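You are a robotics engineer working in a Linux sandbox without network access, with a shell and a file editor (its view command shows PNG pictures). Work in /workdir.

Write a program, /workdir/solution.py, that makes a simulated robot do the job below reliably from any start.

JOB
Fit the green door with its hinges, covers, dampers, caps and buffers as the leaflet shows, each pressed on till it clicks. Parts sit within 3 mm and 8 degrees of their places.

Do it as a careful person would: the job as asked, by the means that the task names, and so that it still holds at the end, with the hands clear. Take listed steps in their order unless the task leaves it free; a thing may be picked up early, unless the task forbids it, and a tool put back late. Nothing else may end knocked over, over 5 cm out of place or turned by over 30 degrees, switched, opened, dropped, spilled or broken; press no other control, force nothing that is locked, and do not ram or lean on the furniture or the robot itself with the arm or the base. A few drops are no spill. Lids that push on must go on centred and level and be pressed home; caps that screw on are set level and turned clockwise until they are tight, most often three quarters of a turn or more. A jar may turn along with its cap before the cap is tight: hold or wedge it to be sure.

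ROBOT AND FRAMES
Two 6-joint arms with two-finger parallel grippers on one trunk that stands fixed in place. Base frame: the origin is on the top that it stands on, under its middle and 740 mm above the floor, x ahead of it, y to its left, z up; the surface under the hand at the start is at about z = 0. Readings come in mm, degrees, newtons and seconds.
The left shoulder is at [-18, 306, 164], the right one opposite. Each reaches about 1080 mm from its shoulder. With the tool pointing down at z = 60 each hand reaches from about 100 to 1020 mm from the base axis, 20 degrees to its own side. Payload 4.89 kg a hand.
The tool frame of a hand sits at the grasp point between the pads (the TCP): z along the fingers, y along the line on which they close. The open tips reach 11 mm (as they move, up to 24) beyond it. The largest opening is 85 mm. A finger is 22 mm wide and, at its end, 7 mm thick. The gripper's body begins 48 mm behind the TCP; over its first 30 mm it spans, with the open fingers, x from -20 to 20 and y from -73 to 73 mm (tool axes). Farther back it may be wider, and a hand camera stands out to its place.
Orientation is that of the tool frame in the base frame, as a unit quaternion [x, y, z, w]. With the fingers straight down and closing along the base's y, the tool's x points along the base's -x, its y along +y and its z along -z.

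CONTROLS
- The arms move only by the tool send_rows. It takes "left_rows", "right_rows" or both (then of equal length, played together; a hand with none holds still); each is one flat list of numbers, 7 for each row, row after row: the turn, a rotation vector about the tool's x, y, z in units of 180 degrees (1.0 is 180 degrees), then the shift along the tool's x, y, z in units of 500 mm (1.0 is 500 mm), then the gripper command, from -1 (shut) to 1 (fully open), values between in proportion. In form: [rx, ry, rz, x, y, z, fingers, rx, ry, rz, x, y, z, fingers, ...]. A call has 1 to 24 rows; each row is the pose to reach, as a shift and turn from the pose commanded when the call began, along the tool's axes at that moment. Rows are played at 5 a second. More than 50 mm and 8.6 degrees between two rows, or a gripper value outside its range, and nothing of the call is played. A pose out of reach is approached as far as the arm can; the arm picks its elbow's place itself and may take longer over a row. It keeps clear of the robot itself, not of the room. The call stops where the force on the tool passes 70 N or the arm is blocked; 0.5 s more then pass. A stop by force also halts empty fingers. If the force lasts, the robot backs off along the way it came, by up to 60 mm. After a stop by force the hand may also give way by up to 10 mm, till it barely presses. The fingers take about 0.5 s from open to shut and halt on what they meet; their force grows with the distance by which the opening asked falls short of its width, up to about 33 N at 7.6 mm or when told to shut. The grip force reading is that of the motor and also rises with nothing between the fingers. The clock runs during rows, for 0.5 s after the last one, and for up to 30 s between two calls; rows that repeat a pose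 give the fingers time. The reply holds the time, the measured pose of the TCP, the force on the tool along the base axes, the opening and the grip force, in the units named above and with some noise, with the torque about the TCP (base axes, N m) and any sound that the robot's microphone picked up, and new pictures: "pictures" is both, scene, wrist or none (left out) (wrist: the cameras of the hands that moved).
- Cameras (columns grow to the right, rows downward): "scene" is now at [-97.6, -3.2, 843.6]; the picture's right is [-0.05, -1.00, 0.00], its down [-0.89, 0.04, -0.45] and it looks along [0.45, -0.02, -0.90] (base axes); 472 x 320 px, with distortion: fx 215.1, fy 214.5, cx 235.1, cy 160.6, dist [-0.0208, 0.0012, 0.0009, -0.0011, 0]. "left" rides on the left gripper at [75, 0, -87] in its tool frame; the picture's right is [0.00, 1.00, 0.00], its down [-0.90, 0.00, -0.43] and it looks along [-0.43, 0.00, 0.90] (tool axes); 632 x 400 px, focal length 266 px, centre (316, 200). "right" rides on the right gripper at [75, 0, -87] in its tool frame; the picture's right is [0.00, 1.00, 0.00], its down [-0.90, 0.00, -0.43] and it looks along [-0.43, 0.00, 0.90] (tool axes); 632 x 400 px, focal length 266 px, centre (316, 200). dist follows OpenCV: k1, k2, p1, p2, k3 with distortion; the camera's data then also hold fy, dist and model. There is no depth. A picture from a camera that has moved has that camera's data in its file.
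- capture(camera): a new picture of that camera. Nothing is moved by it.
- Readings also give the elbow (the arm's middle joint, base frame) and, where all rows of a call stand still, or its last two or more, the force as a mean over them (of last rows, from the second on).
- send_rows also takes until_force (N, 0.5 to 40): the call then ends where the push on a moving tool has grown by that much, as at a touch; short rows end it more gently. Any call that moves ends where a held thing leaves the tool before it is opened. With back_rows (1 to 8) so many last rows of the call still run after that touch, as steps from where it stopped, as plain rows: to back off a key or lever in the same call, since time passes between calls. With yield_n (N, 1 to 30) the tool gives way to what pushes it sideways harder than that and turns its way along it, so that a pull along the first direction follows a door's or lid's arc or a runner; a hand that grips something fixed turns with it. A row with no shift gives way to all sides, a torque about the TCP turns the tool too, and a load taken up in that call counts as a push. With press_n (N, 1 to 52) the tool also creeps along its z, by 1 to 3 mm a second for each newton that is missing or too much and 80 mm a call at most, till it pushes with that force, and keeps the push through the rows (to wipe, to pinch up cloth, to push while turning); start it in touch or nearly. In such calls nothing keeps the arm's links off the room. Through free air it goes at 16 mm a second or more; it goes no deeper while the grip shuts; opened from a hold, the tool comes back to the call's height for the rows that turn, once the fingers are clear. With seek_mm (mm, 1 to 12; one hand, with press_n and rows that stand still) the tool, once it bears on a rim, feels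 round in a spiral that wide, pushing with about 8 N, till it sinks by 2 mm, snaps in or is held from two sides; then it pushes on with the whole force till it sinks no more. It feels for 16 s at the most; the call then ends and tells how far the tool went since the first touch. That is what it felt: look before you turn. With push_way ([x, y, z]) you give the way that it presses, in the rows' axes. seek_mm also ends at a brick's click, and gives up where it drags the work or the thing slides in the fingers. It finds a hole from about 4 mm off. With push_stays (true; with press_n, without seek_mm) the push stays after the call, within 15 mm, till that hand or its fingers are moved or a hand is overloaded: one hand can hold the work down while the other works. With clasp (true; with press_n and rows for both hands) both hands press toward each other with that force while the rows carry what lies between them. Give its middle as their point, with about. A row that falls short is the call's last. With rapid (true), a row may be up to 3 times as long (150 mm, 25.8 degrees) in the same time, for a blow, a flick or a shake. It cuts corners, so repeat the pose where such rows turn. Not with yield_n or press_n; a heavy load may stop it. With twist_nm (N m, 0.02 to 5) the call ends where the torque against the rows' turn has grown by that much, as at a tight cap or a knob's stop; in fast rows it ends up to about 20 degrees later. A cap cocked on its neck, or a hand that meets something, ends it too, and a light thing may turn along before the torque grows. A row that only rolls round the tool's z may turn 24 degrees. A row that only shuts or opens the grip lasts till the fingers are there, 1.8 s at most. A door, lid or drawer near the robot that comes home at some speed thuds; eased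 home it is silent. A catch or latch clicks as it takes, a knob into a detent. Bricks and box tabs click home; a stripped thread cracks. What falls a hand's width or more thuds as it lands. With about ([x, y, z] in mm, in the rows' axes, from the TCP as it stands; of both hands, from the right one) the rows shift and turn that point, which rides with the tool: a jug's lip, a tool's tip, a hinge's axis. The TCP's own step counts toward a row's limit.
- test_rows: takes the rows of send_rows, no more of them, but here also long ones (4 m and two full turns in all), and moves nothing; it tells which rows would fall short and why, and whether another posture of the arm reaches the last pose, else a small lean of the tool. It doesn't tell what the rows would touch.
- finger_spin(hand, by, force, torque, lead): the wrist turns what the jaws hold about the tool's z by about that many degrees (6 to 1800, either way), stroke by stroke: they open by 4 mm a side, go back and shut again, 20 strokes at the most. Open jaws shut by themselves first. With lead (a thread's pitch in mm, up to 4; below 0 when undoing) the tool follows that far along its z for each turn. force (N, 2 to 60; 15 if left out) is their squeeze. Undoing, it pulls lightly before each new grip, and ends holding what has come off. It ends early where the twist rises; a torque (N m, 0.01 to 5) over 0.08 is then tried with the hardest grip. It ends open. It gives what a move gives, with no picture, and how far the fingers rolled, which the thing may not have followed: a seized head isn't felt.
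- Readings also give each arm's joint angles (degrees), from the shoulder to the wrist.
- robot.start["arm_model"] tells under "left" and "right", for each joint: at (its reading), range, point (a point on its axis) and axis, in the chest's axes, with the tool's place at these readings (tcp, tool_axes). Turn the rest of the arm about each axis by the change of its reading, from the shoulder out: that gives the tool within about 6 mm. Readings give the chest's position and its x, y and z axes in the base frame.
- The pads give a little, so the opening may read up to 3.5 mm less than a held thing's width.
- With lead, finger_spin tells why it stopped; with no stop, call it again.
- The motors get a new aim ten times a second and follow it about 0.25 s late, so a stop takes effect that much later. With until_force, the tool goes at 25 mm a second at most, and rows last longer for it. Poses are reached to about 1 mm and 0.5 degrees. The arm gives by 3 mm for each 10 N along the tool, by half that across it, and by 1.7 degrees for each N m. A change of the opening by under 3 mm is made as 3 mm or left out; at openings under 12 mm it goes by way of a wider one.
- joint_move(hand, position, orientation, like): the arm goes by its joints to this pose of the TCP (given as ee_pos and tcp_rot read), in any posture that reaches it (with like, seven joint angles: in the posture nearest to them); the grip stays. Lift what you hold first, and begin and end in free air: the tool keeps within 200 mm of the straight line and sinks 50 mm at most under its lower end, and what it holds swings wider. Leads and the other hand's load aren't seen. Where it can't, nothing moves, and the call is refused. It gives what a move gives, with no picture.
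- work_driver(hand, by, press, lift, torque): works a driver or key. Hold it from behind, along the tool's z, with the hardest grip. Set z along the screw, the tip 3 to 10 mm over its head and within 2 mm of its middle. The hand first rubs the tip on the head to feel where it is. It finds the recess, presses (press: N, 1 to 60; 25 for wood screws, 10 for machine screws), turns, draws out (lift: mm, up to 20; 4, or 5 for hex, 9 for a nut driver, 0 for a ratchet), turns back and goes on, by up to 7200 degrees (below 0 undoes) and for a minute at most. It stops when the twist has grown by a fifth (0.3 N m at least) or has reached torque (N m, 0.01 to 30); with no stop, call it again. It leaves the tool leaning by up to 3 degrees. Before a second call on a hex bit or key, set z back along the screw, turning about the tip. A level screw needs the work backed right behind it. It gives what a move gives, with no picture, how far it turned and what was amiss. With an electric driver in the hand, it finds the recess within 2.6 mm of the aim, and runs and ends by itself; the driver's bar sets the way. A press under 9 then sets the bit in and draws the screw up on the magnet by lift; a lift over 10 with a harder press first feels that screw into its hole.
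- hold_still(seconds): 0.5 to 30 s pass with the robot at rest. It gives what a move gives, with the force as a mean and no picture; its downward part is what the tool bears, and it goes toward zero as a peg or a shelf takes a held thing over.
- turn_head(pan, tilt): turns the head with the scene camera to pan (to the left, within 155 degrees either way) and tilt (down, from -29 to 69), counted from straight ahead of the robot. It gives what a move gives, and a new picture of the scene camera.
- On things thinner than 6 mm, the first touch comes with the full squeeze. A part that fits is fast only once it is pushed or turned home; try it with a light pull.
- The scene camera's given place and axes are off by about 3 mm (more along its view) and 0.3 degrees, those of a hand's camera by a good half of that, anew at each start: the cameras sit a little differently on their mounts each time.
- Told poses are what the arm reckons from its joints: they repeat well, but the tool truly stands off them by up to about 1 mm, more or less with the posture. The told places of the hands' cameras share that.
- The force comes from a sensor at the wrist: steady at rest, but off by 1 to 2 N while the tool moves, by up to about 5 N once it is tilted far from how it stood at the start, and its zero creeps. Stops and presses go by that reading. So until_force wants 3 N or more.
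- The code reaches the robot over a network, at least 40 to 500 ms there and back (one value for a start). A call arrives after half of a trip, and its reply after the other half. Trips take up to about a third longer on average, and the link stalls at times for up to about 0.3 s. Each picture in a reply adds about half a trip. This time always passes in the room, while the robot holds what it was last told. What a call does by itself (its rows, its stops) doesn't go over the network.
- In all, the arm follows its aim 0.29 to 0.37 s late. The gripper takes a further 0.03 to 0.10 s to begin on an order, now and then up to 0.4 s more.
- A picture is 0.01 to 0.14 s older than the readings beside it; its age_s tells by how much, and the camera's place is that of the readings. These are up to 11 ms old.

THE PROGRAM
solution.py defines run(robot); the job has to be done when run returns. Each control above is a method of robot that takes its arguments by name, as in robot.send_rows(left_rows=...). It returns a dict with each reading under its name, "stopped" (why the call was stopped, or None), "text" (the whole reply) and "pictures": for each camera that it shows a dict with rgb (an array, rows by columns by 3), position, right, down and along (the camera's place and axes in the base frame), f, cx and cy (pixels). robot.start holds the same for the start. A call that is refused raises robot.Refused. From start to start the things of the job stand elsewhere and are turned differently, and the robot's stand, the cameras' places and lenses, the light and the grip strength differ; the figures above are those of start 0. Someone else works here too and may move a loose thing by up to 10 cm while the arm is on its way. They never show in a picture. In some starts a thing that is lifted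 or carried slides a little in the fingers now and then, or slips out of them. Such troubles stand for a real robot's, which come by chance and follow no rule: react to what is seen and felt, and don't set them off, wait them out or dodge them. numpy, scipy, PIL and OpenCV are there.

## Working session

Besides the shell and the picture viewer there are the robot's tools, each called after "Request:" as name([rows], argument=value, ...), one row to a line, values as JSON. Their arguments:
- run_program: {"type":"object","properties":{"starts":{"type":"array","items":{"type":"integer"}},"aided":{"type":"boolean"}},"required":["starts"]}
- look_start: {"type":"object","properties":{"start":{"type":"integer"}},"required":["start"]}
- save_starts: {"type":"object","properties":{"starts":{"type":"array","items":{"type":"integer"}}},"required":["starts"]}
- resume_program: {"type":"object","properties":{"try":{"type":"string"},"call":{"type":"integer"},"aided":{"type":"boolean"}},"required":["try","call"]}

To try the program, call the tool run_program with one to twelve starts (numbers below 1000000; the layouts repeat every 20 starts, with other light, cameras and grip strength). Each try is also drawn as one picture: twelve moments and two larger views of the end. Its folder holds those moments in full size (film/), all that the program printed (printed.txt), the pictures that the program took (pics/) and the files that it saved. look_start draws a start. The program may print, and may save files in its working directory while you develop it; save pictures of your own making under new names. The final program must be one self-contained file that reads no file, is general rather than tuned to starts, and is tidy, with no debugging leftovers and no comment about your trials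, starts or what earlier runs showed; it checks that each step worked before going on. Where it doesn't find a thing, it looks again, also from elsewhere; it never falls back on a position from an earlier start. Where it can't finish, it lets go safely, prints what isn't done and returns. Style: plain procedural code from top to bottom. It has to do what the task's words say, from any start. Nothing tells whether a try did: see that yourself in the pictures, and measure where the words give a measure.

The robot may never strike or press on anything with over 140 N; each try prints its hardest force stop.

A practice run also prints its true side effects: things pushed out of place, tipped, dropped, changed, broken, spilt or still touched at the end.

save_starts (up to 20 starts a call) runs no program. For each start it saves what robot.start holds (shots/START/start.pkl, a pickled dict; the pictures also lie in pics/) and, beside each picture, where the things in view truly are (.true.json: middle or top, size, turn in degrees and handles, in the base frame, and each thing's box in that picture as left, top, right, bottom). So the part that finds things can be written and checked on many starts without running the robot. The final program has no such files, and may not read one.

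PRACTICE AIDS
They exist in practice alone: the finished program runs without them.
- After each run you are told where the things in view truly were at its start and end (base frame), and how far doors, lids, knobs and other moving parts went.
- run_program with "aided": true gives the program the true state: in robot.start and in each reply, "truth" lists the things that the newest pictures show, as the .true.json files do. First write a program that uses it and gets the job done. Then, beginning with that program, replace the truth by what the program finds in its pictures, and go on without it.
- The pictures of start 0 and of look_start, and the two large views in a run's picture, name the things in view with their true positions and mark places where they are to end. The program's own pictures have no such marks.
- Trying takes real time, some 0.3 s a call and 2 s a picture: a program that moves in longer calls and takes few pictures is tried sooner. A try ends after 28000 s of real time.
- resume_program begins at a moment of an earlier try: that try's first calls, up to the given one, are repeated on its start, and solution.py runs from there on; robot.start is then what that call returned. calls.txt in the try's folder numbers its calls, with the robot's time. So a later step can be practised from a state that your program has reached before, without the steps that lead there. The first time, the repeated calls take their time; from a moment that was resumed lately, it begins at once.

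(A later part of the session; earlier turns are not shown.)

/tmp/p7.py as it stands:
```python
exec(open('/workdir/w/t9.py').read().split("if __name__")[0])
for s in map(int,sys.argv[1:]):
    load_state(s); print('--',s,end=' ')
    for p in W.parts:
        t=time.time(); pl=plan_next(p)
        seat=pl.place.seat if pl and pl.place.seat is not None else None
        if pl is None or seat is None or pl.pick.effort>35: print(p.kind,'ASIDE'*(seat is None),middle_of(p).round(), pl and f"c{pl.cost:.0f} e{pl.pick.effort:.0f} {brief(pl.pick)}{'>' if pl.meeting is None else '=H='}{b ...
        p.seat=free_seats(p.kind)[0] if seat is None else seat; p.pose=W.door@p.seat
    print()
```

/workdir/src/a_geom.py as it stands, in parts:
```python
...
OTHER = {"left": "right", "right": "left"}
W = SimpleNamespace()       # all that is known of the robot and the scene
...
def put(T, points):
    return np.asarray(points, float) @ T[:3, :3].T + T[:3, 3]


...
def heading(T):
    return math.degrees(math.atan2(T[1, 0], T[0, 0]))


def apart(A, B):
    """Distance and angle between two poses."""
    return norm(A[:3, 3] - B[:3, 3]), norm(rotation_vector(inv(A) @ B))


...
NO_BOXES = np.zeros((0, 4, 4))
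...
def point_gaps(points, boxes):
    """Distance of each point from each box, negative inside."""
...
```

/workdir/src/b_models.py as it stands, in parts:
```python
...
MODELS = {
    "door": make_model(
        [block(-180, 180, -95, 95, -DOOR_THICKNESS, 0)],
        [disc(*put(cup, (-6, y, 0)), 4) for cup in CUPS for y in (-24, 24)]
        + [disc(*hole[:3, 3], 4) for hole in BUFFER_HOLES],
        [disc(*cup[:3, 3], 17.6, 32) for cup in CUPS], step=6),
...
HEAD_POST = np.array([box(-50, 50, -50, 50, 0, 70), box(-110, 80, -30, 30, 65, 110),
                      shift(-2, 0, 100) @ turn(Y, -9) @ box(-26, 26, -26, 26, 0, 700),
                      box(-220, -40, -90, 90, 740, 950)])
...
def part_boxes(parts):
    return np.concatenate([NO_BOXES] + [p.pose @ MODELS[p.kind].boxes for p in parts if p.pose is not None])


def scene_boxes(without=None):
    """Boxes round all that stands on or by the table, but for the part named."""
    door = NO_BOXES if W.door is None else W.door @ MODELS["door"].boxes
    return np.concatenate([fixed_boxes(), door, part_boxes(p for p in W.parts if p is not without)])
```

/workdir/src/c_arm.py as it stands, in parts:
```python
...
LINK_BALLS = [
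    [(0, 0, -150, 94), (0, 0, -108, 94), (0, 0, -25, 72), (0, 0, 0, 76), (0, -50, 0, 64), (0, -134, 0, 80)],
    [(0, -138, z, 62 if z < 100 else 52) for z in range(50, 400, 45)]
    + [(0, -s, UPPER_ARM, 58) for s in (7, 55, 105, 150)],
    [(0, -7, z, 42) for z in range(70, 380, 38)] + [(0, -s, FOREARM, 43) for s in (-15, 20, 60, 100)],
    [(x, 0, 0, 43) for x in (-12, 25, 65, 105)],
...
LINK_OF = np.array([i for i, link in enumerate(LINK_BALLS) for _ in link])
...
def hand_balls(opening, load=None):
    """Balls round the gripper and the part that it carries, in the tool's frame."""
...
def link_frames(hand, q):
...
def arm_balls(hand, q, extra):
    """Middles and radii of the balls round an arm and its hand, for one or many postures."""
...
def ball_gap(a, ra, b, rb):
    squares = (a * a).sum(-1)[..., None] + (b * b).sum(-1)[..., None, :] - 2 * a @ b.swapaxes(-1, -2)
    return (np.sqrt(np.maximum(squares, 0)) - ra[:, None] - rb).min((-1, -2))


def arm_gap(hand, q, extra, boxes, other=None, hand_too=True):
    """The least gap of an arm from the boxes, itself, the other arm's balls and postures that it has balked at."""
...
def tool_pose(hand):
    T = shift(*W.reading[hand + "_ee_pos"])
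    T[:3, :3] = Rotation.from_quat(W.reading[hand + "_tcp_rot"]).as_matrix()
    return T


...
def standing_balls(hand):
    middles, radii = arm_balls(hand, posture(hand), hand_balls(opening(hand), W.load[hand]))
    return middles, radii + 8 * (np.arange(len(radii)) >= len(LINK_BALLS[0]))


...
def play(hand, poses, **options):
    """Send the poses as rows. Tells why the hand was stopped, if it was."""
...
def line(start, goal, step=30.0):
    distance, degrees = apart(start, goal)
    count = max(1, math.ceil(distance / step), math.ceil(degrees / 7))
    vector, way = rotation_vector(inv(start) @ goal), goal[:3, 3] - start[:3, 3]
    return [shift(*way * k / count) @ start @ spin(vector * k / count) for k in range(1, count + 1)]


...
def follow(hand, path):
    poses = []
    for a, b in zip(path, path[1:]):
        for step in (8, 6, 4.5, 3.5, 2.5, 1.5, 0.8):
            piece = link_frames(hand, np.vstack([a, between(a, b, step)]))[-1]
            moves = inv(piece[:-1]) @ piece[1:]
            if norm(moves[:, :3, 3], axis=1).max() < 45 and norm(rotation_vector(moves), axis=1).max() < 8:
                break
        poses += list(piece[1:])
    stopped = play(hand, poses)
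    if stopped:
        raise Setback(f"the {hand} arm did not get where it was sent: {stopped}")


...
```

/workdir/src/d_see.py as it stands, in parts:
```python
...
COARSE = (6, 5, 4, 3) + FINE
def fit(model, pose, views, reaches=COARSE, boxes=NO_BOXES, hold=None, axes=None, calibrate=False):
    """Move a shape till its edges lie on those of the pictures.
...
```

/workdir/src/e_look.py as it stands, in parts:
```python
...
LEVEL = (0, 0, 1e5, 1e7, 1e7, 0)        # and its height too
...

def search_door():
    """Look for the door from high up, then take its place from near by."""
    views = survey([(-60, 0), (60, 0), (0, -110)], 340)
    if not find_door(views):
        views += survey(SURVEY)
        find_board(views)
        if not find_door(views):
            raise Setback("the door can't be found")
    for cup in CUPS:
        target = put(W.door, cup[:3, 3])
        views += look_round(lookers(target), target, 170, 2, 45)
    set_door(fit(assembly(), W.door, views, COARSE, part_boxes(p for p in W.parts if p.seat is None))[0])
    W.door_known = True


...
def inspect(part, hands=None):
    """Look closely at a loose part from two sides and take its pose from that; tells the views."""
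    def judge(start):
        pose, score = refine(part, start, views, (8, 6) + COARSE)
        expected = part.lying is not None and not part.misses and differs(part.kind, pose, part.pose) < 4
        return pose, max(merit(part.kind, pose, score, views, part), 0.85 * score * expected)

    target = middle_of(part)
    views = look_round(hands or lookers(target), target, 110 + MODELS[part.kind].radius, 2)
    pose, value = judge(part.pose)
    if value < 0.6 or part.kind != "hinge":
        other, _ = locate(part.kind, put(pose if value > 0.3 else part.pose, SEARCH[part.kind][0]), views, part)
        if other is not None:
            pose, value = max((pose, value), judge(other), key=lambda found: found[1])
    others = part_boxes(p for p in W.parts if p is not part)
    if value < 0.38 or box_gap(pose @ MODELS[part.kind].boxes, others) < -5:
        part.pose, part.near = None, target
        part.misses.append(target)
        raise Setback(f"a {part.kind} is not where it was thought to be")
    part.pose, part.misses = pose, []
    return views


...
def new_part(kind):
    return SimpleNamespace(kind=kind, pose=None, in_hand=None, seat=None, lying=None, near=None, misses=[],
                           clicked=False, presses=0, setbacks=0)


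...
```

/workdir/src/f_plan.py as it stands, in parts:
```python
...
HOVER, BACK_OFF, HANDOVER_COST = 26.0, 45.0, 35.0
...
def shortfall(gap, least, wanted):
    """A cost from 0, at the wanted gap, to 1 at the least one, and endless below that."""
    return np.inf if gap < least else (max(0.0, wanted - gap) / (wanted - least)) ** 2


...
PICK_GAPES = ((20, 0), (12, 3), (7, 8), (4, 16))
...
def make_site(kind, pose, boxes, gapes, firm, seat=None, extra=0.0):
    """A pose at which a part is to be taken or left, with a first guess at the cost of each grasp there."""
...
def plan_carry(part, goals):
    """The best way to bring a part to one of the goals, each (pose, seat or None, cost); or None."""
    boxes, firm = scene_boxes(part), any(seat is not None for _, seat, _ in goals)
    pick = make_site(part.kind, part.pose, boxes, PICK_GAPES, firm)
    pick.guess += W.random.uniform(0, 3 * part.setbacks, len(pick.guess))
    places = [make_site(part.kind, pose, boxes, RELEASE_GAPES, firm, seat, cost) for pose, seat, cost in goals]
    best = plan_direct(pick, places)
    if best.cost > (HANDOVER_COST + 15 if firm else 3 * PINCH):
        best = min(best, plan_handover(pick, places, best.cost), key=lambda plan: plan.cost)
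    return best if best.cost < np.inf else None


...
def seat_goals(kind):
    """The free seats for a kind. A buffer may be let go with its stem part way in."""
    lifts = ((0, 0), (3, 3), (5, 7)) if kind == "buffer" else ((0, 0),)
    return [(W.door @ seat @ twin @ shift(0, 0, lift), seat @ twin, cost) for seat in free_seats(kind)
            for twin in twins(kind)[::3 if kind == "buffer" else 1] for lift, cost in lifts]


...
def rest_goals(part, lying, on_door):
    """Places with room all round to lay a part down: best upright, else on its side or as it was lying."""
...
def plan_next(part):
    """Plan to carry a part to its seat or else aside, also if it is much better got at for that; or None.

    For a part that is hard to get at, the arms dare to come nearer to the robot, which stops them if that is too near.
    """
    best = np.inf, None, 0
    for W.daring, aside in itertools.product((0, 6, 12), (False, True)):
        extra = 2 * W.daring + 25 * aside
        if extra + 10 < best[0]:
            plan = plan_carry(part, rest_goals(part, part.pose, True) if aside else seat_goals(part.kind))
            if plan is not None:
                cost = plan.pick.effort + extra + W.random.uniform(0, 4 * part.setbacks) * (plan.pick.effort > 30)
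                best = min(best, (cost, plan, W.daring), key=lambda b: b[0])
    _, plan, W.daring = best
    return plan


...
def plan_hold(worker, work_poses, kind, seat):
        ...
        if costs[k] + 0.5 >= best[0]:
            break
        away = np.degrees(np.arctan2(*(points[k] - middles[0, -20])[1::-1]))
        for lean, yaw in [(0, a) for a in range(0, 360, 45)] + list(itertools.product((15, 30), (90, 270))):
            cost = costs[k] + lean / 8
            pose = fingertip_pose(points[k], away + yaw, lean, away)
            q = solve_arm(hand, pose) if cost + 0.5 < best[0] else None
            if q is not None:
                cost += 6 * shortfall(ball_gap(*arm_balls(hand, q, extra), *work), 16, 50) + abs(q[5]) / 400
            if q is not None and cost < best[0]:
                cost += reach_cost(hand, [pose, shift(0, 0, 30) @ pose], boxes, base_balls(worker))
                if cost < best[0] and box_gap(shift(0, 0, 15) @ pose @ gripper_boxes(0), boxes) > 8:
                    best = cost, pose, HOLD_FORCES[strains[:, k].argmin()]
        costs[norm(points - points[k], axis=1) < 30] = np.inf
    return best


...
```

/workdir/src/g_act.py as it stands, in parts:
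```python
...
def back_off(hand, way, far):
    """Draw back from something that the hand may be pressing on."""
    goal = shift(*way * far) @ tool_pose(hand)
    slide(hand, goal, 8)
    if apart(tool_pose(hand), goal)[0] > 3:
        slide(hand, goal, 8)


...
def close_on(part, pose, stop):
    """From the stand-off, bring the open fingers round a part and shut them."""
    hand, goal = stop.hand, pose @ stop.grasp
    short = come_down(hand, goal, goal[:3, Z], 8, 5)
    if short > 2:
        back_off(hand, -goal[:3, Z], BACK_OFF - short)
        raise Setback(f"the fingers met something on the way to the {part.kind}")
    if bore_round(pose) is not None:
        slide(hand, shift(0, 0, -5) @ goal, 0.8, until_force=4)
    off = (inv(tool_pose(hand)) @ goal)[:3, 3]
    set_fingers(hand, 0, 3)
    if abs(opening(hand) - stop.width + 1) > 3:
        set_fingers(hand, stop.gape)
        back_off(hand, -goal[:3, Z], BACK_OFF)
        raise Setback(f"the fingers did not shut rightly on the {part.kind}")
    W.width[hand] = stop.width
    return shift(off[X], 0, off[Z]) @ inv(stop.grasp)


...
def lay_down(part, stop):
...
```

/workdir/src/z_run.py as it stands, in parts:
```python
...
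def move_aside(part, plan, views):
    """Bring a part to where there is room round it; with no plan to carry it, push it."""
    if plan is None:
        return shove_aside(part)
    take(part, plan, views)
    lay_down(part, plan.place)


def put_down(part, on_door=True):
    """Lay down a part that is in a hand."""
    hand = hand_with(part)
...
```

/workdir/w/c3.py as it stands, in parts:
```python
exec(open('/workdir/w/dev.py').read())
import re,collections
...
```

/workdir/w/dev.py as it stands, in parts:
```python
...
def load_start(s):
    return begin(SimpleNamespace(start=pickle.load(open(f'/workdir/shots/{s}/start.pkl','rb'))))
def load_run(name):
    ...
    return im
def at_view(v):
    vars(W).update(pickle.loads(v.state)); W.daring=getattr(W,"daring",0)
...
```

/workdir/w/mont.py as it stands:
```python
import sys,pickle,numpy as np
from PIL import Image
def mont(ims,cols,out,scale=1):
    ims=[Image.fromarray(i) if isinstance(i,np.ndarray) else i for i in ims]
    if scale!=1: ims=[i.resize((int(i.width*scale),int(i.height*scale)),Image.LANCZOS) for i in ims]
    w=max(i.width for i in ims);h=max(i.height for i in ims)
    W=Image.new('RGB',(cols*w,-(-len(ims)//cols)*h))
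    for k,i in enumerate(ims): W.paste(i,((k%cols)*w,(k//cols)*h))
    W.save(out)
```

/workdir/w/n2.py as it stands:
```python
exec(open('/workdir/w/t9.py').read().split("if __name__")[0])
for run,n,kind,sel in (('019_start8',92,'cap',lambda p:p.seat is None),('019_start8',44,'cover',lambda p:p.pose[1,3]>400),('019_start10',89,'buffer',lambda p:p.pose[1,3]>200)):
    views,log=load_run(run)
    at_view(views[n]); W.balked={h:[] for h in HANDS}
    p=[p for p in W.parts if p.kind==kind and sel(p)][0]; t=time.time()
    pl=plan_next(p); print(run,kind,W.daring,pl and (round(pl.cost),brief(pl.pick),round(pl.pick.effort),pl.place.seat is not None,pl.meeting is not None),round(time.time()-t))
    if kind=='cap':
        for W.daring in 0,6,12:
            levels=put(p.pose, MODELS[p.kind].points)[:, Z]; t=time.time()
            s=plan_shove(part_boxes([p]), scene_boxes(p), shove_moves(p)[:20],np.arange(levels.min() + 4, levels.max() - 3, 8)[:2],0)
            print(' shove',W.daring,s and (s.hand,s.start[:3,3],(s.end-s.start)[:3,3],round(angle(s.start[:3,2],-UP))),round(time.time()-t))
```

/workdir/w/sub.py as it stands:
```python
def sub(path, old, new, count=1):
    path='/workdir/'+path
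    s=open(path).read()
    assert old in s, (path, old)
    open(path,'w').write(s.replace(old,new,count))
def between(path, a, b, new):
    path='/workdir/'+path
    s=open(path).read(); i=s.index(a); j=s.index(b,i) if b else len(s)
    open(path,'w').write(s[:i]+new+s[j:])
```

View /tmp/o.png

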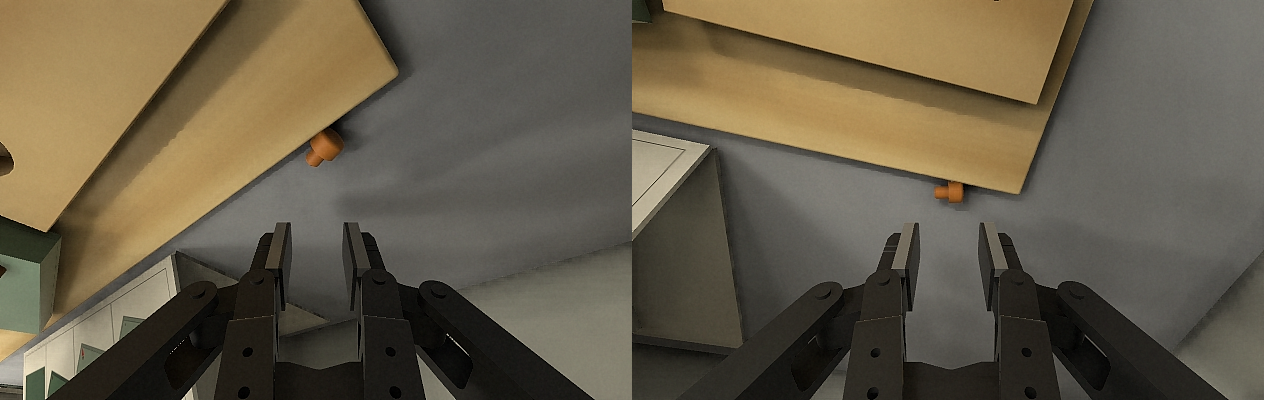

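```bash
cd /workdir && cat > /tmp/q3.py <<'E'
exec(open('/workdir/w/dev.py').read())
views,log=load_run('021_start24')
for n in 96,99,102,87,121:
    at_view(views[n]); vs=views[n-1:n+1]
    T,s=fit(MODELS['board'],W.board,vs,COARSE,np.concatenate([W.door@MODELS['door'].boxes,part_boxes(W.parts)]),(W.board,np.add(LEVEL,(1,1,0,0,0,3e4))))
    print(n,round(s,2),(T-W.board)[:3,3],heading(T)-heading(W.board), put(T,(-356,150,9))-put(W.board,(-356,150,9)))
print([o for o in views[96].truth if 'board' in o['name']])
views,log=load_run('021_start30')
at_view(views[83])
e=hand_balls(22); e0=hand_balls(0)
for a,b,o in (([73,2,103,111,85,-28],[66,16,102,116,91,-28],[36,20,111,101,82,-77]),([53,29,87,115,92,-41],[51,28,93,119,91,-43],[72,22,110,115,115,37])):
    a,b,o=map(np.array,(a,b,o)); mo,ro=arm_balls('right',o,e0); L=np.r_[LINK_OF,np.full(len(e),5)]
    for s in (0,.15,.3,.6,1):
        m,r=arm_balls('left',a+(b-a)*s,e); D=norm(m[:,None]-mo,axis=2)-r[:,None]-ro; i,j=np.unravel_index(D.argmin(),D.shape)
        print(s,round(D.min()),'left ball',i,L[i],'right ball',j,L[j],m[i].round(),mo[j].round(), 'tcp',link_frames('left',a+(b-a)*s)[-1][:3,3].round(), 'gap',arm_gap('left',a+(b-a)*s,e,NO_BOXES if 0 else scene_boxes()).round())
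print(HEAD_POST)
E
python3 /tmp/q3.py; grep -n "38[2-4]\|39[89]\|40[0-2]" runs/021_start30/calls.txt | cut -c1-250 | head; cat w/c3.py | head -50
```

```text
96 0.62 [ 1.29  0.68 -0.  ] -0.014819335380735765 [ 1.39  0.64 -0.  ]
99 0.44 [ 2.15  0.63 -0.  ] -0.003930780432995107 [ 2.17  0.62 -0.  ]
102 0.5 [ 2.44  1.35 -0.  ] -0.0023816395987239503 [ 2.46  1.34 -0.  ]
87 0.57 [ 2.28  1.39 -0.  ] 0.0007557944209537482 [2.28 1.39 0.  ]
121 0.5 [ 1.82  0.79 -0.  ] -0.0018418491815879179 [ 1.83  0.78 -0.  ]
[{'name': 'green cupboard door', 'centre': [312.0, 163.0, 22.0], 'size': [360.0, 190.0, 19.0], 'yaw': -168.0, 'tilt': 2, 'foot_top_z': [9.0, 36.0]}, {'name': 'hinge parts board', 'centre': [367.0, 91.0, 13.0], 'size': [800.0, 300.0, 25.0], 'yaw': -90.0, 'tilt': 0, 'foot_top_z': [0.0, 25.0]}]
0 34 left ball 35 4 right ball 17 1 [ 77. -88. 518.] [  89. -213.  563.] tcp [  63. -121.  258.] gap 28.0
0.15 29 left ball 35 4 right ball 17 1 [  90. -100.  502.] [  89. -213.  563.] tcp [  79. -126.  241.] gap 24.0
0.3 30 left ball 35 4 right ball 17 1 [ 103. -110.  486.] [  89. -213.  563.] tcp [  95. -131.  225.] gap 20.0
0.6 35 left ball 35 4 right ball 13 1 [ 130. -130.  452.] [  80. -235.  507.] tcp [ 126. -137.  190.] gap 11.0
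1 33 left ball 27 2 right ball 31 3 [262.   3. 389.] [330. -58. 312.] tcp [ 167. -140.  143.] gap 1.0
0 33 left ball 31 3 right ball 24 2 [282. -97. 364.] [171. -56. 359.] tcp [ 353. -178.  120.] gap 30.0
0.15 33 left ball 31 3 right ball 24 2 [283. -93. 360.] [171. -56. 359.] tcp [ 354. -174.  116.] gap 29.0
0.3 32 left ball 31 3 right ball 24 2 [283. -89. 356.] [171. -56. 359.] tcp [ 354. -169.  112.] gap 27.0
0.6 32 left ball 31 3 right ball 24 2 [284. -82. 348.] [171. -56. 359.] tcp [ 354. -161.  103.] gap 21.0
1 26 left ball 31 3 right ball 27 2 [285. -71. 338.] [213.   4. 296.] tcp [ 354. -149.   92.] gap 5.0
[[[  50.      0.      0.      0.  ]
  [   0.     50.      0.      0.  ]
  [   0.      0.     35.     35.  ]
  [   0.      0.      0.      1.  ]]

 [[  95.      0.      0.    -15.  ]
  [   0.     30.      0.      0.  ]
  [   0.      0.     22.5    87.5 ]
  [   0.      0.      0.      1.  ]]

 [[  25.68    0.    -54.75  -56.75]
  [   0.     26.      0.      0.  ]
  [   4.07    0.    345.69  445.69]
  [   0.      0.      0.      1.  ]]

 [[  90.      0.      0.   -130.  ]
  [   0.     90.      0.      0.  ]
  [   0.      0.    105.    845.  ]
  [   0.      0.      0.      1.  ]]]
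160:160 383.7 s send_rows
168:168 398.0 s send_rows
169:169 400.1 s send_rows
170:170 402.3 s send_rows
382:382 871.3 s send_rows
383:383 875.5 s send_rows
384:384 877.9 s send_rows
398:398 916.5 s send_rows
399:399 916.9 s capture
400:400 919.0 s send_rows
exec(open('/workdir/w/dev.py').read())
import re,collections
load_start(0)
data=[]   # tag, hand, q boundary, q other, opening, q ok, reason
cnt=collections.Counter()
for run in '020_start8','020_start10':
    for tag,hand,rows,qo,oo,o,text in pickle.load(open(f'runs/{run}/sweep.pkl','rb')):
        m=re.findall(r"row (\d+): ([^;]*); short by ([\d.]+) mm",text)
        if not m: cnt[tag,'ok' if 'every' in text else text[:60]]+=1; data.append((tag,hand,None,qo,o,rows[-1],None)) if 'every' in text else None; continue
        k,why,short=int(m[0][0])-1,m[0][1],float(m[0][2])
        cnt[tag,why,'lead' if k<6 else 'in']+=1
        if k>=6 and 'meet' in why:
            data.append((tag,hand,(rows[k-1]+rows[k])/2,qo,o,rows[k-1],short))
if __name__=='__main__' and sys.argv[0].endswith('c3.py'):
    for k in sorted(cnt): print(k,cnt[k])
    print(collections.Counter(d[6] for d in data))
    res=collections.defaultdict(list)
    link=np.r_[LINK_OF,np.full(12,5)]
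    mask=((link[:,None]>=3)&(link[None]<=1))|((link[:,None]==5)&(link[None]==2))
    for tag,hand,q,qo,o,qok,short in data:
        if q is None: continue
        m,r=arm_balls(hand,q,hand_balls(o)); m2,r2=arm_balls(OTHER[hand],qo,hand_balls(85))
        D=norm(m[:,None]-m2[None],axis=2)-r[:,None]-r2[None]
        S=norm(m[:,None]-m[None],axis=2)-r[:,None]-r[None]; S[~mask]=999
        P=point_gaps(m,HEAD_POST)-r[:,None]; P[link==0]=999
        g,t,(i,j)=min((A.min(),t,np.unravel_index(A.argmin(),A.shape)) for A,t in ((D,'O'),(S,'S'),(P,'P')))
        i=int(i); i=i-4 if i>=50 else i
        res[t,i,int(j) if j<4 or j>6 else 5].append((g,hand))
    for k in sorted(res):
        if len(res[k])>=6:
            print(k,len(res[k]),[np.percentile([g for g,h in res[k] if h==hand] or [0],(5,50,95)).round() for hand in HANDS])
```

```bash
cd /workdir && python3 w/c3.py | tail -42; grep -h "SHORT" runs/0*/log.txt | cut -c1-170 | awk '{k=$0; sub(/^ *<c[0-9]*> /,"",k); if(!(k in s)){s[k]=1; print k}}' | head -50
```

```text
('other', 'joint 6 at its end (1 is at the shoulder)', 'lead') 13
('other', 'ok') 53
('other', 'the arm would meet the other arm', 'in') 392
('other', "the arm would meet the robot's body", 'in') 262
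('own', 'joint 6 at its end (1 is at the shoulder)', 'lead') 42
('own', 'ok') 42
('own', "the arm would meet the robot's body", 'in') 1055
('own', "the arm would meet the robot's body", 'lead') 61
('ownhigh', 'joint 6 at its end (1 is at the shoulder)', 'lead') 6
('ownhigh', 'ok') 20
('ownhigh', "the arm would meet the robot's body", 'in') 167
('ownhigh', "the arm would meet the robot's body", 'lead') 7
Counter({6.0: 457, 4.0: 457, 7.0: 344, 3.0: 250, 5.0: 247, 8.0: 121, None: 115})
('O', 42, 3) 78 [array([-10.,  -1.,   8.]), array([-10.,  -1.,   6.])]
('O', 42, 5) 8 [array([-0.,  3., 13.]), array([-4.,  1., 15.])]
('O', 44, 3) 30 [array([-6.,  0.,  6.]), array([-6.,  1., 11.])]
('O', 45, 3) 25 [array([-6., -2.,  5.]), array([-8., -3.,  4.])]
('O', 46, 1) 55 [array([-9.,  0.,  3.]), array([-9., -0.,  8.])]
('O', 46, 3) 69 [array([-9., -3.,  9.]), array([-8., -3.,  5.])]
('O', 48, 0) 26 [array([-15.,  -1.,   7.]), array([-9.,  2.,  7.])]
('O', 48, 1) 278 [array([-18.,  -3.,   6.]), array([-20.,  -3.,   6.])]
('O', 48, 2) 19 [array([-1.,  2.,  6.]), array([-3., -1.,  9.])]
('O', 48, 3) 16 [array([-2.,  1.,  4.]), array([-2.,  2.,  7.])]
('O', 49, 3) 25 [array([-8., -3.,  6.]), array([-8., -1.,  3.])]
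('P', 15, 2) 7 [array([-8., -5., -2.]), array([-8., -7., -4.])]
('P', 16, 2) 10 [array([-24., -13.,  -4.]), array([-28., -22.,  -4.])]
('P', 17, 2) 41 [array([-18.,  -2.,   7.]), array([-27.,  -9.,   1.])]
('S', 42, 5) 154 [array([-4., -0.,  5.]), array([-5., -1.,  3.])]
('S', 44, 5) 30 [array([-2.,  4.,  7.]), array([0., 4., 6.])]
('S', 45, 5) 68 [array([-1.,  3.,  7.]), array([0., 3., 7.])]
('S', 46, 3) 26 [array([2., 4., 9.]), array([-2., -0.,  6.])]
('S', 46, 5) 188 [array([-4.,  2.,  6.]), array([-3.,  2.,  6.])]
('S', 48, 0) 26 [array([-15.,  -3.,   3.]), array([-13.,  -4.,   6.])]
('S', 48, 1) 303 [array([-17.,  -2.,   6.]), array([-15.,  -1.,   6.])]
('S', 48, 2) 18 [array([2., 4., 8.]), array([3., 5., 9.])]
('S', 48, 3) 66 [array([ 2.,  5., 15.]), array([-0.,  5., 13.])]
('S', 48, 5) 209 [array([-2.,  3.,  8.]), array([-3.,  2., 10.])]
('S', 49, 5) 70 [array([-1.,  3.,  5.]), array([-1.,  3.,  6.])]
SHORT right at [ 71.  32.  91. 131.  95. -67.] gap -10 goal [ 71.  35.  93. 137.  97. -84.] other [ 10.  -5. 110. 105.  90.  38.]
SHORT right at [ 70.  40.  76. 113.  94. -45.] gap -1 goal [ 78.  36.  87. 128. 113. -76.] other [ 10.  -5. 110. 105.  90. -86.]
SHORT left at [ 70.  -2. 118. 124. 129. 102.] gap 33 goal [ 69.   9. 117. 115. 136. 109.] other [44. 34. 76. 68. 85. 10.]
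SHORT left at [ 20. -13. 139. 124.  90.  49.] gap 22 goal [ 20. -14. 138. 122.  90.  50.] other [-10.  -5. 110. 105.  90. 123.]
SHORT left at [ 20. -13. 139. 124.  90.  79.] gap 21 goal [ 19. -14. 138. 122.  90.  79.] other [-10.  -5. 110. 105.  90. 123.]
SHORT left at [ 19. -13. 139. 124.  90. 109.] gap 21 goal [ 20. -15. 138. 122.  90. 109.] other [-10.  -5. 110. 105.  90. 123.]
SHORT right at [  57.   16.  113.  129.   90. -147.] gap 24 goal [  57.   15.  112.  128.   90. -147.] other [  6.  -2. 130. 127.  92. 102.]
SHORT left at [ 21.  11. 116.  97.  84.  99.] gap 19 goal [ 21.  11. 114.  95.  85. 100.] other [ 65.  29.  91. 122.  89. -31.]
SHORT left at [  40.   -6.  138.  132.   90. -107.] gap 24 goal [  41.   -8.  137.  129.   90. -107.] other [ 49.  45.  62. 107.  87.  42.]
SHORT left at [ 17.   5. 124. 114.  88. -80.] gap 21 goal [ 18.   4. 122. 111.  88. -80.] other [ 65.  29.  92. 123.  89. -31.]
SHORT right at [ 57.  16. 112. 129.  90. 141.] gap 24 goal [ 56.  15. 112. 128.  90. 141.] other [ -0.  -7. 131. 124.  92.  96.]
SHORT left at [ 22.  10. 118.  99.  84. -80.] gap 22 goal [ 22.   9. 116.  95.  84. -79.] other [ 63.  26.  99. 141.  80. -32.]
SHORT right at [ 57.  17. 112. 129.  90. 137.] gap 24 goal [ 57.  15. 112. 127.  90. 137.] other [ -4.  -8. 133. 124.  93.  92.]
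SHORT right at [ 55.  21. 106. 127.  90.  62.] gap 24 goal [ 55.  20. 105. 125.  90.  61.] other [ 20. -37. 148. 102. 106. -63.]
SHORT right at [  59.   24.  101.  125.   90. -114.] gap 18 goal [  59.   23.  100.  123.   90. -114.] other [  20.   13.  112.  124.   92. -154.]
SHORT right at [69. 69. 18. 74. 80. -1.] gap 3 goal [69. 67. 28. 81. 80. -0.] other [135.  -5. 110. 105.  90.  -6.]
SHORT left at [ 80.  37.  93. 141. 114.  45.] gap 1 goal [ 79.  39.  93. 144. 113.  44.] other [100. -25. 120.  95.  90. -93.]
SHORT left at [  80.   37.   93.  142.  114. -135.] gap 0 goal [  79.   39.   93.  144.  113. -136.] other [100. -25. 120.  95.  90. -93.]
SHORT right at [ 70.  35.  95. 147.  81. -27.] gap 7 goal [ 68.  37.  92. 147.  79. -30.] other [ 35.  -5. 110. 105.  90.  -1.]
SHORT right at [ 74.  38.  89. 142. 108.  53.] gap 9 goal [ -5.   1. 147. 165. 102.  33.] other [ 35.  -5. 110. 105.  90.  37.]
SHORT right at [ 75.  37.  89. 136. 109.  53.] gap 12 goal [ 74.  39.  87. 139. 107.  52.] other [ 35.  -5. 110. 105.  90.  36.]
SHORT right at [  69.   42.   68.   90.   85. -162.] gap -14 goal [  70.   45.   66.   90.   86. -171.] other [ 10.  -5. 110. 105.  90. -79.]
SHORT left at [ 14.  -6. 147.  95. 113. -20.] gap 10 goal [ 14.  -2. 148. 100. 113. -21.] other [ 45.  -3. 131. 128.  90. 117.]
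SHORT left at [ 14.  -6. 147.  95. 113. -20.] gap 10 goal [ 14. -13. 143.  84. 113. -20.] other [ 45.  -3. 131. 128.  90. 117.]
SHORT left at [ 73.   2. 103. 111.  85. -28.] gap 28 goal [ 66.  16. 102. 116.  91. -28.] other [ 36.  20. 111. 101.  82. -77.]
SHORT left at [ 53.  29.  87. 115.  92. -41.] gap 25 goal [ 51.  28.  93. 119.  91. -43.] other [ 72.  22. 110. 115. 115.  37.]
SHORT right at [ 72.  22. 110. 115. 115.  37.] gap -6 goal [ 72.  18. 107. 108. 115.  37.] other [ 53.  29.  87. 115.  92. -41.]
SHORT right at [ 72.  22. 110. 115. 115.  37.] gap -6 goal [100. -25. 120.  95.  90.  37.] other [ 53.  29.  87. 115.  92. -41.]
SHORT right at [ 72.  22. 110. 115. 115.  37.] gap -6 goal [100. -40. 135.  95.  90.  37.] other [ 53.  29.  87. 115.  92. -41.]
SHORT right at [ 72.  22. 110. 115. 115.  37.] gap -6 goal [135. -40. 135.  95.  90.  37.] other [ 53.  29.  87. 115.  92. -41.]
SHORT right at [ 72.  22. 110. 115. 115.  37.] gap -6 goal [135.  -5. 110. 105.  90.  37.] other [ 53.  29.  87. 115.  92. -41.]
SHORT right at [ 72.  22. 110. 115. 115.  37.] gap -6 goal [ 60. -40. 135.  95.  90.  37.] other [ 53.  29.  87. 115.  92. -41.]
SHORT right at [ 72.  22. 110. 115. 115.  37.] gap -6 goal [135. -25. 120.  95.  90.  37.] other [ 53.  29.  87. 115.  92. -41.]
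```

```bash
cd /workdir && cat > /tmp/q4.py <<'E'
exec(open('/workdir/w/dev.py').read())
import re
load_start(0); seen=set()
for f in sorted(glob.glob('runs/0*/log.txt')):
    for l in open(f):
        m=re.search(r"SHORT (\w+) at \[(.*?)\] gap (-?\d+) goal \[(.*?)\] other \[(.*?)\]",l)
        if not m or (m[1],m[2],m[5]) in seen: continue
        seen.add((m[1],m[2],m[5]))
        h=m[1]; q,g,o=(np.array(m[k].split(),float) for k in (2,4,5))
        e=hand_balls(20); L=np.r_[LINK_OF,np.full(len(e),5)]
        a,r=arm_balls(h,q,e); b,_=arm_balls(OTHER[h],o,e); D=norm(a[:,None]-b,axis=2)-r[:,None]-r; i,j=np.unravel_index(D.argmin(),D.shape)
        S=norm(a[:,None]-a,axis=2)-r[:,None]-r; mask=((L[:,None]>=3)&(L[None]<=1))|((L[:,None]==5)&(L[None]==2)); S[~mask]=999
        P=point_gaps(a,HEAD_POST)-r[:,None]; P[L==0]=999
        print(f[5:16],h,'other',round(D.min()),(int(i),int(L[i])),(int(j),int(L[j])),'self',round(S.min()),'post',round(P.min()))
E
python3 /tmp/q4.py
```

```text
015_start7/ right other -5 (44, 5) (5, 0) self 84 post 79
015_start7/ right other 9 (49, 5) (5, 0) self 77 post 41
016_start12 left other 41 (35, 4) (17, 1) self 55 post 39
016_start12 left other 362 (42, 5) (5, 0) self 102 post 199
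016_start12 left other 347 (42, 5) (5, 0) self 100 post 206
016_start12 left other 361 (42, 5) (5, 0) self 92 post 205
016_start16 right other 102 (34, 3) (31, 3) self 92 post 120
016_start16 left other 26 (31, 3) (27, 2) self 97 post 198
016_start16 left other 85 (34, 3) (31, 3) self 103 post 128
016_start16 left other 42 (31, 3) (34, 3) self 100 post 192
016_start16 right other 99 (42, 5) (5, 0) self 86 post 113
016_start16 left other 55 (31, 3) (34, 3) self 102 post 195
016_start16 right other 87 (42, 5) (5, 0) self 86 post 109
016_start16 right other 31 (34, 3) (34, 3) self 105 post 139
016_start16 right other 57 (34, 3) (31, 3) self 101 post 123
016_start2/ right other 11 (52, 5) (1, 0) self 84 post 13
018_start1/ left other 15 (45, 5) (1, 0) self 87 post 58
018_start1/ left other 14 (49, 5) (1, 0) self 83 post 58
019_start10 right other 19 (27, 2) (42, 5) self 82 post 63
019_start10 right other 15 (24, 2) (42, 5) self 94 post 47
019_start10 right other 21 (42, 5) (5, 0) self 93 post 52
019_start10 right other -7 (45, 5) (5, 0) self 91 post 36
019_start8/ left other 145 (35, 4) (42, 5) self -4 post 191
021_start30 left other 34 (35, 4) (17, 1) self 80 post 36
021_start30 left other 33 (31, 3) (24, 2) self 79 post 118
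021_start30 right other 33 (24, 2) (31, 3) self 83 post 9
```

```bash
cd /workdir && cat src/a_geom.py | sed -n 60,147p; grep -n "def blinds" -A14 src/*.py; grep -n "def scene_boxes" -B22 -A10 src/*.py | cut -d- -f3- | head -60
```

```text
def put(T, points):
    return np.asarray(points, float) @ T[:3, :3].T + T[:3, 3]


def unit(v):
    return v / (norm(v, axis=-1, keepdims=True) + 1e-12)


def angle(a, b):
    return math.degrees(math.acos(np.clip(unit(np.asarray(a, float)) @ unit(np.asarray(b, float)), -1, 1)))


def heading(T):
    return math.degrees(math.atan2(T[1, 0], T[0, 0]))


def apart(A, B):
    """Distance and angle between two poses."""
    return norm(A[:3, 3] - B[:3, 3]), norm(rotation_vector(inv(A) @ B))


def box(x0, x1, y0, y1, z0, z1):
    return shift((x0 + x1) / 2, (y0 + y1) / 2, (z0 + z1) / 2) @ np.diag(
        [abs(x1 - x0) / 2, abs(y1 - y0) / 2, abs(z1 - z0) / 2, 1])


CUBE = np.array(list(itertools.product((-1.0, 1.0), repeat=3)))
NO_BOXES = np.zeros((0, 4, 4))
DOWN = np.diag([-1.0, 1, -1, 1])        # the tool with its fingers straight down
UP = np.array([0.0, 0, 1])


def corners(boxes):
    return CUBE @ boxes[..., :3, :3].swapaxes(-1, -2) + boxes[..., None, :3, 3]


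def point_gaps(points, boxes):
    """Distance of each point from each box, negative inside."""
    half = norm(boxes[:, :3, :3], axis=1)
    axes = (boxes[:, :3, :3] / half[:, None]).transpose(1, 0, 2)
    local = (points @ axes.reshape(3, -1)).reshape(points.shape[:-1] + half.shape)
    out = np.abs(local - np.einsum("mi,imj->mj", boxes[:, :3, 3], axes)) - half
    over = np.maximum(out, 0)
    return np.sqrt(np.einsum("...i,...i", over, over)) + np.minimum(out.max(-1), 0)


def box_gap(A, B, far=25.0):
    """The least gap between two sets of boxes (by separating axes), up to `far`."""
    if not len(A) or not len(B):
        return far
    radius = norm(A[:, :3, :3], axis=(1, 2))
    i, j = np.nonzero(point_gaps(A[:, :3, 3], B) < radius[:, None] + far)
    if not len(i):
        return far
    a, b = A[i, :3, :3], B[j, :3, :3]
    ea, eb = a.swapaxes(1, 2), b.swapaxes(1, 2)
    axes = unit(np.concatenate([ea, eb, np.cross(ea[:, :, None], eb[:, None]).reshape(-1, 9, 3)], 1))
    gap = (np.abs(axes @ (A[i, :3, 3:] - B[j, :3, 3:]))[..., 0]
           - np.abs(axes @ a).sum(2) - np.abs(axes @ b).sum(2))
    return min(far, np.where(norm(axes, axis=2) > 0.99, gap, -np.inf).max(1).min())


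def crossings(starts, ways, boxes):
    """After what multiple of its way each ray enters each box and leaves it."""
    back = inv(boxes)
    start = starts @ back[:, :3, :3].swapaxes(1, 2) + back[:, None, :3, 3]
    way = ways @ back[:, :3, :3].swapaxes(1, 2) + 1e-12
    a, b = (-1 - start) / way, (1 - start) / way
    return np.minimum(a, b).max(2), np.maximum(a, b).min(2)


def clearances(points, boxes):
    """How high each point is over the boxes below it; it may seem to be sunk into one a little."""
    enter, leave = crossings(points, -UP[None], boxes)
    return np.where((enter < leave) & (enter > -4), enter, 99).min(0)


def behind_boxes(points, eye, boxes):
    """Which of the points are hidden from the eye by one of the boxes."""
    if not len(boxes) or not len(points):
        return np.zeros(len(points), bool)
    middle = points.mean(0)
    line = eye + np.linspace(0, 1, 12)[:, None] * (middle - eye)
    slack = norm(points - middle, axis=1).max() + norm(middle - eye) / 20
    enter, leave = crossings(eye[None], points - eye, boxes[point_gaps(line, boxes).min(0) < slack])
    return (np.maximum(enter, 0) < np.minimum(leave, 1)).any(0)
src/d_tparts.py:184:def blinds(part=None):
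src/d_tparts.py-185-    """What may hide a part or bear it, apart from the robot, the table and the board."""
src/d_tparts.py-186-    return np.concatenate([ground_boxes()[2:], part_boxes(p for p in W.parts if p is not part)])
src/d_tparts.py-187-
src/d_tparts.py-188-
src/d_tparts.py-189-def merit(kind, pose, score, views, part=None):
src/d_tparts.py-190-    """How far a fit is to be believed: by its edges, its colour, and by how it rests on the ground."""
src/d_tparts.py-191-    holes = [W.board @ bore for bore in JIG_BORES] + [W.door @ hole for hole in CUPS + BUFFER_HOLES]
src/d_tparts.py-192-    gap = point_gaps(put(pose, MODELS[kind].at), np.concatenate([ground_boxes()[:2], blinds(part)])).min()
src/d_tparts.py-193-    if any(norm((inv(hole) @ pose)[:3, 3]) < 12 for hole in holes):
src/d_tparts.py-194-        gap = max(gap, 0)
src/d_tparts.py-195-    return (score * (0.35 + 0.65 * min(1, 1.3 * colour_share(kind, pose, views)))
src/d_tparts.py-196-            * np.interp(gap, (-12, -3, 4, 25), (0.5, 1, 1, 0.5)))
src/d_tparts.py-197-
src/d_tparts.py-198-
    return whole


def free_seats(kind):
    taken = [p.seat[:3, 3] for p in W.parts if p.kind == kind and p.seat is not None]
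    return [seat for seat in SEATS[kind] if all(norm(seat[:3, 3] - point) > 20 for point in taken)]


def bore_round(pose):
    """The middle of the jig's bore that a small part at this pose has sunk into, or None."""
    bores = (W.board @ np.array(JIG_BORES))[:, :3, 3]
    return next((bore for bore in bores if norm(pose[:3, 3] - bore + 6 * UP) < 12 and pose[Z, 3] < bore[Z]), None)


def fixed_boxes():
    return np.concatenate([W.board @ SURROUNDINGS, HEAD_POST, W.board @ BOARD_BOXES])


def part_boxes(parts):
    return np.concatenate([NO_BOXES] + [p.pose @ MODELS[p.kind].boxes for p in parts if p.pose is not None])


src/b_models.py:183:def scene_boxes(without=None):
    """Boxes round all that stands on or by the table, but for the part named."""
    door = NO_BOXES if W.door is None else W.door @ MODELS["door"].boxes
    return np.concatenate([fixed_boxes(), door, part_boxes(p for p in W.parts if p is not without)])
```

```bash
cd /workdir && cat > /tmp/e1.py <<'E'
exec(open('/workdir/w/sub.py').read())
sub('src/a_geom.py','''def point_gaps(points, boxes):''','''def widened(boxes, by):
    """The boxes, grown sideways by that much."""
    half, wide = norm(boxes[:, :3, :3], axis=1, keepdims=True), boxes.copy()
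    wide[:, :3, :3] *= 1 + by * (1 - np.abs(boxes[:, Z:3, :3]) / half) / half
    return wide


def point_gaps(points, boxes):''')
sub('src/f_plan.py','''pick = make_site(part.kind, part.pose, boxes, PICK_GAPES, firm)''','''pick = make_site(part.kind, part.pose, widened(boxes, 1.2 * (part.bumps % 3)), PICK_GAPES, firm)''')
sub('src/e_look.py','''clicked=False, presses=0, setbacks=0)''','''clicked=False, presses=0, bumps=0, setbacks=0)''')
sub('src/g_act.py','''    if short > 2:
        back_off(hand, -goal[:3, Z], BACK_OFF - short)
''','''    if short > 2:
        part.bumps += 1
        back_off(hand, -goal[:3, Z], BACK_OFF - short)
''')
sub('src/e_look.py','''def search_door():''','''def track_board(views):
    """The board lies loose: take its place anew from what near views show of it."""
    on_it = np.concatenate([W.door @ MODELS["door"].boxes, part_boxes(W.parts)])
    pose, score = fit(MODELS["board"], W.board, views, COARSE, on_it, (W.board, np.add(LEVEL, (1, 1, 0, 0, 0, 3e4))))
    if score > 0.4:
        W.board = pose


def search_door():''')
sub('src/e_look.py','''    pose, value = judge(part.pose)
    if value < 0.6''','''    track_board(views)
    pose, value = judge(part.pose)
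    if value < 0.6''')
sub('src/c_arm.py','''    return middles, radii + 8 * (np.arange(len(radii)) >= len(LINK_BALLS[0]))''','''    return middles, radii + np.r_[np.where(LINK_OF > 0, 18, 0), np.full(len(radii) - len(LINK_OF), 8)]''')
sub('src/f_plan.py','''cost += 6 * shortfall(ball_gap(*arm_balls(hand, q, extra), *work), 16, 50)''','''cost += 14 * shortfall(ball_gap(*arm_balls(hand, q, extra), *work), 16, 70)''')
sub('src/c_arm.py','''    stopped = play(hand, poses)
    if stopped:
        raise''','''    start, stopped = tool_pose(hand), play(hand, poses)
    if stopped:
        reached = np.argmin([sum(apart(pose, tool_pose(hand))) for pose in poses])
        way_back = [start, *poses[:reached]][:-6:-1]
        play(hand, line(tool_pose(hand), way_back[0]) + way_back[1:])
        raise''')
E
python3 /tmp/e1.py; sed -i 's/def at_view(v):/def at_view(v):\n    _at(v)\n    for p in W.parts: p.bumps=getattr(p,"bumps",0)\ndef _at(v):/' w/dev.py; grep -n "def fit" -A42 src/d_see.py; time timeout 560 python3 /tmp/p7.py 1 2 12 16 10
```

```text
201:def fit(model, pose, views, reaches=COARSE, boxes=NO_BOXES, hold=None, axes=None, calibrate=False):
202-    """Move a shape till its edges lie on those of the pictures.
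203-
204-    `hold` is (pose, stiffness): springs that draw the shape's six freedoms to that pose, along its own axes or
205-    those of the pose `axes`.
206-    With `calibrate` the hand cameras are shifted on their mounts too. Gives the pose and a score of 0 to 1.
207-    """
208-    size, centre = 18 if calibrate else 6, shift(*model.middle)
209-    for count, reach in enumerate(reaches):
210-        if count % 3 == 0:
211-            seen = [(view, edges_seen(model, pose, view, boxes)) for view in views]
212-            seen = [(view, edges) for view, edges in seen if len(edges[0]) > 8]
213-        if not seen:
214-            return pose, 0.0
215-        slopes, offsets, clears, ranks = [], [], [], []
216-        for view, edges in seen:
217-            offset, clear, slope, local = edge_offsets(model, pose, view, edges, reach)
218-            own = slope @ camera_pose(view)[:3, :3].T @ pose[:3, :3]
219-            rows = np.zeros((len(offset), size))
220-            rows[:, :6] = np.c_[own, np.cross(edges[1] - model.middle, own) / 20]
221-            if calibrate:
222-                first = 6 + 6 * HANDS.index(view.camera)
223-                rows[:, first:first + 6] = -np.c_[slope, np.cross(local, slope) / 20]
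224-            slopes.append(rows)
225-            offsets.append(offset)
226-            clears.append(clear)
227-            ranks.append(np.where(edges[2], 1, np.array([0.5, 0.5, 2, 1])[model.style[edges[0]].astype(int)]))
228-        slope, offset, clear, rank = (np.concatenate(a) for a in (slopes, offsets, clears, ranks))
229-        springs, slack = np.diag(np.r_[np.zeros(6), np.tile(np.repeat((0.3, 150), 3), 2)][:size]), np.zeros(size)
230-        if hold is not None:
231-            away = inv(pose @ centre) @ hold[0] @ centre
232-            ways = np.kron(np.eye(2), np.eye(3) if axes is None else pose[:3, :3].T @ axes[:3, :3])
233-            springs[:6, :6] = (ways * hold[1]) @ ways.T
234-            slack[:6] = np.r_[away[:3, 3], 20 * np.radians(rotation_vector(away))]
235-        for first, hand in zip(range(6, size, 6), HANDS):
236-            slack[first:first + 6] = -np.r_[W.mount[hand][:3, 3], 20 * np.radians(rotation_vector(W.mount[hand]))]
237-        step = np.zeros(size)
238-        for _ in range(4):
239-            weight = clear * rank / (1 + ((offset - slope @ step) / (0.25 * reach)) ** 2)
240-            step = np.linalg.solve((slope.T * weight) @ slope + springs + 0.3 * np.eye(size),
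241-                                   slope.T @ (weight * offset) + springs @ slack)
242-        pose = pose @ centre @ nudge(step[:6]) @ inv(centre)
243-        for first, hand in zip(range(6, size, 6), HANDS):
-- 1 cover ASIDE [ 161. -275.   10.] c61 e13 rw23t25>rw23t30 8s; cap ASIDE [184. 409.  15.] c60 e23 lw30t47>lw30t45 10s; 
-- 2 hinge ASIDE [194. 416.  16.] c155 e18 lw20t32>lw20t62 10s; buffer ASIDE [381. 431.  15.] c19 e4 lw18t4>lw18t0 19s; 
-- 12 cap ASIDE [ 230. -300.   17.] c23 e7 rw22t14>rw22t0 6s; 
-- 16 cap ASIDE [365. 501.  11.] c31 e1 lw30t5>lw30t28 5s; 
-- 10 buffer ASIDE [166. 292.  16.] c27 e16 lw14t29>lw14t30 24s; buffer ASIDE [ 422. -348.   17.] c38 e22 rw18t1>rw18t2 12s; 
real	3m4.929s
user	3m4.390s
sys	0m0.646s
```

```bash
cd /workdir && cat > /tmp/e1.py <<'E'
exec(open('/workdir/w/sub.py').read())
between('src/f_plan.py','    best = np.inf, None, 0\n    for W.daring','    _, plan, W.daring = best','''    best = np.inf, None, 0
    for W.daring, aside in itertools.product((0, 6, 12), (False, True)):
        extra = 2 * W.daring + (10 + 20 * part.moves) * aside
        if extra + 20 < best[0]:
            plan = plan_carry(part, rest_goals(part, part.pose, True) if aside else seat_goals(part.kind))
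            if plan is not None:
                trouble = plan.cost if aside else plan.pick.effort
                trouble += W.random.uniform(0, 5 * part.setbacks) * (trouble > 30)
                best = min(best, (extra + trouble, plan, W.daring), key=lambda b: b[0])
''')
sub('src/e_look.py','''presses=0, bumps=0, setbacks=0)''','''presses=0, bumps=0, moves=0, setbacks=0)''')
sub('src/z_run.py','''    lay_down(part, plan.place)


def put_down''','''    lay_down(part, plan.place)
    part.moves += 1


def put_down''')
E
python3 /tmp/e1.py; sed -i 's/p.bumps=getattr(p,"bumps",0)/p.bumps=getattr(p,"bumps",0); p.moves=getattr(p,"moves",0)/' w/dev.py; python3 w/n2.py | grep 019;  time timeout 400 python3 /tmp/p7.py 1 2 12 16; ./build.sh dev
```

```text
019_start8 cap 12 (56, 'lw30t47', 21, False, False) 10
019_start8 cover 0 (83, 'rw23t12', 54, True, False) 4
019_start10 buffer 0 (28, 'lw14t29', 14, False, False) 22
-- 1 cover  [ 161. -275.   10.] c83 e60 lw23t15>lw23t0 11s; cap  [184. 409.  15.] c74 e57 rw22t15>rw22t15 10s; 
-- 2 hinge ASIDE [194. 416.  16.] c155 e18 lw20t32>lw20t62 14s; buffer ASIDE [381. 431.  15.] c19 e4 lw18t4>lw18t0 11s; 
-- 12 cap ASIDE [ 230. -300.   17.] c23 e7 rw22t14>rw22t0 6s; 
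-- 16 cap ASIDE [365. 501.  11.] c31 e1 lw30t5>lw30t28 5s; 
2522 solution.py
real	2m21.190s
user	2m19.612s
sys	0m0.856s
```

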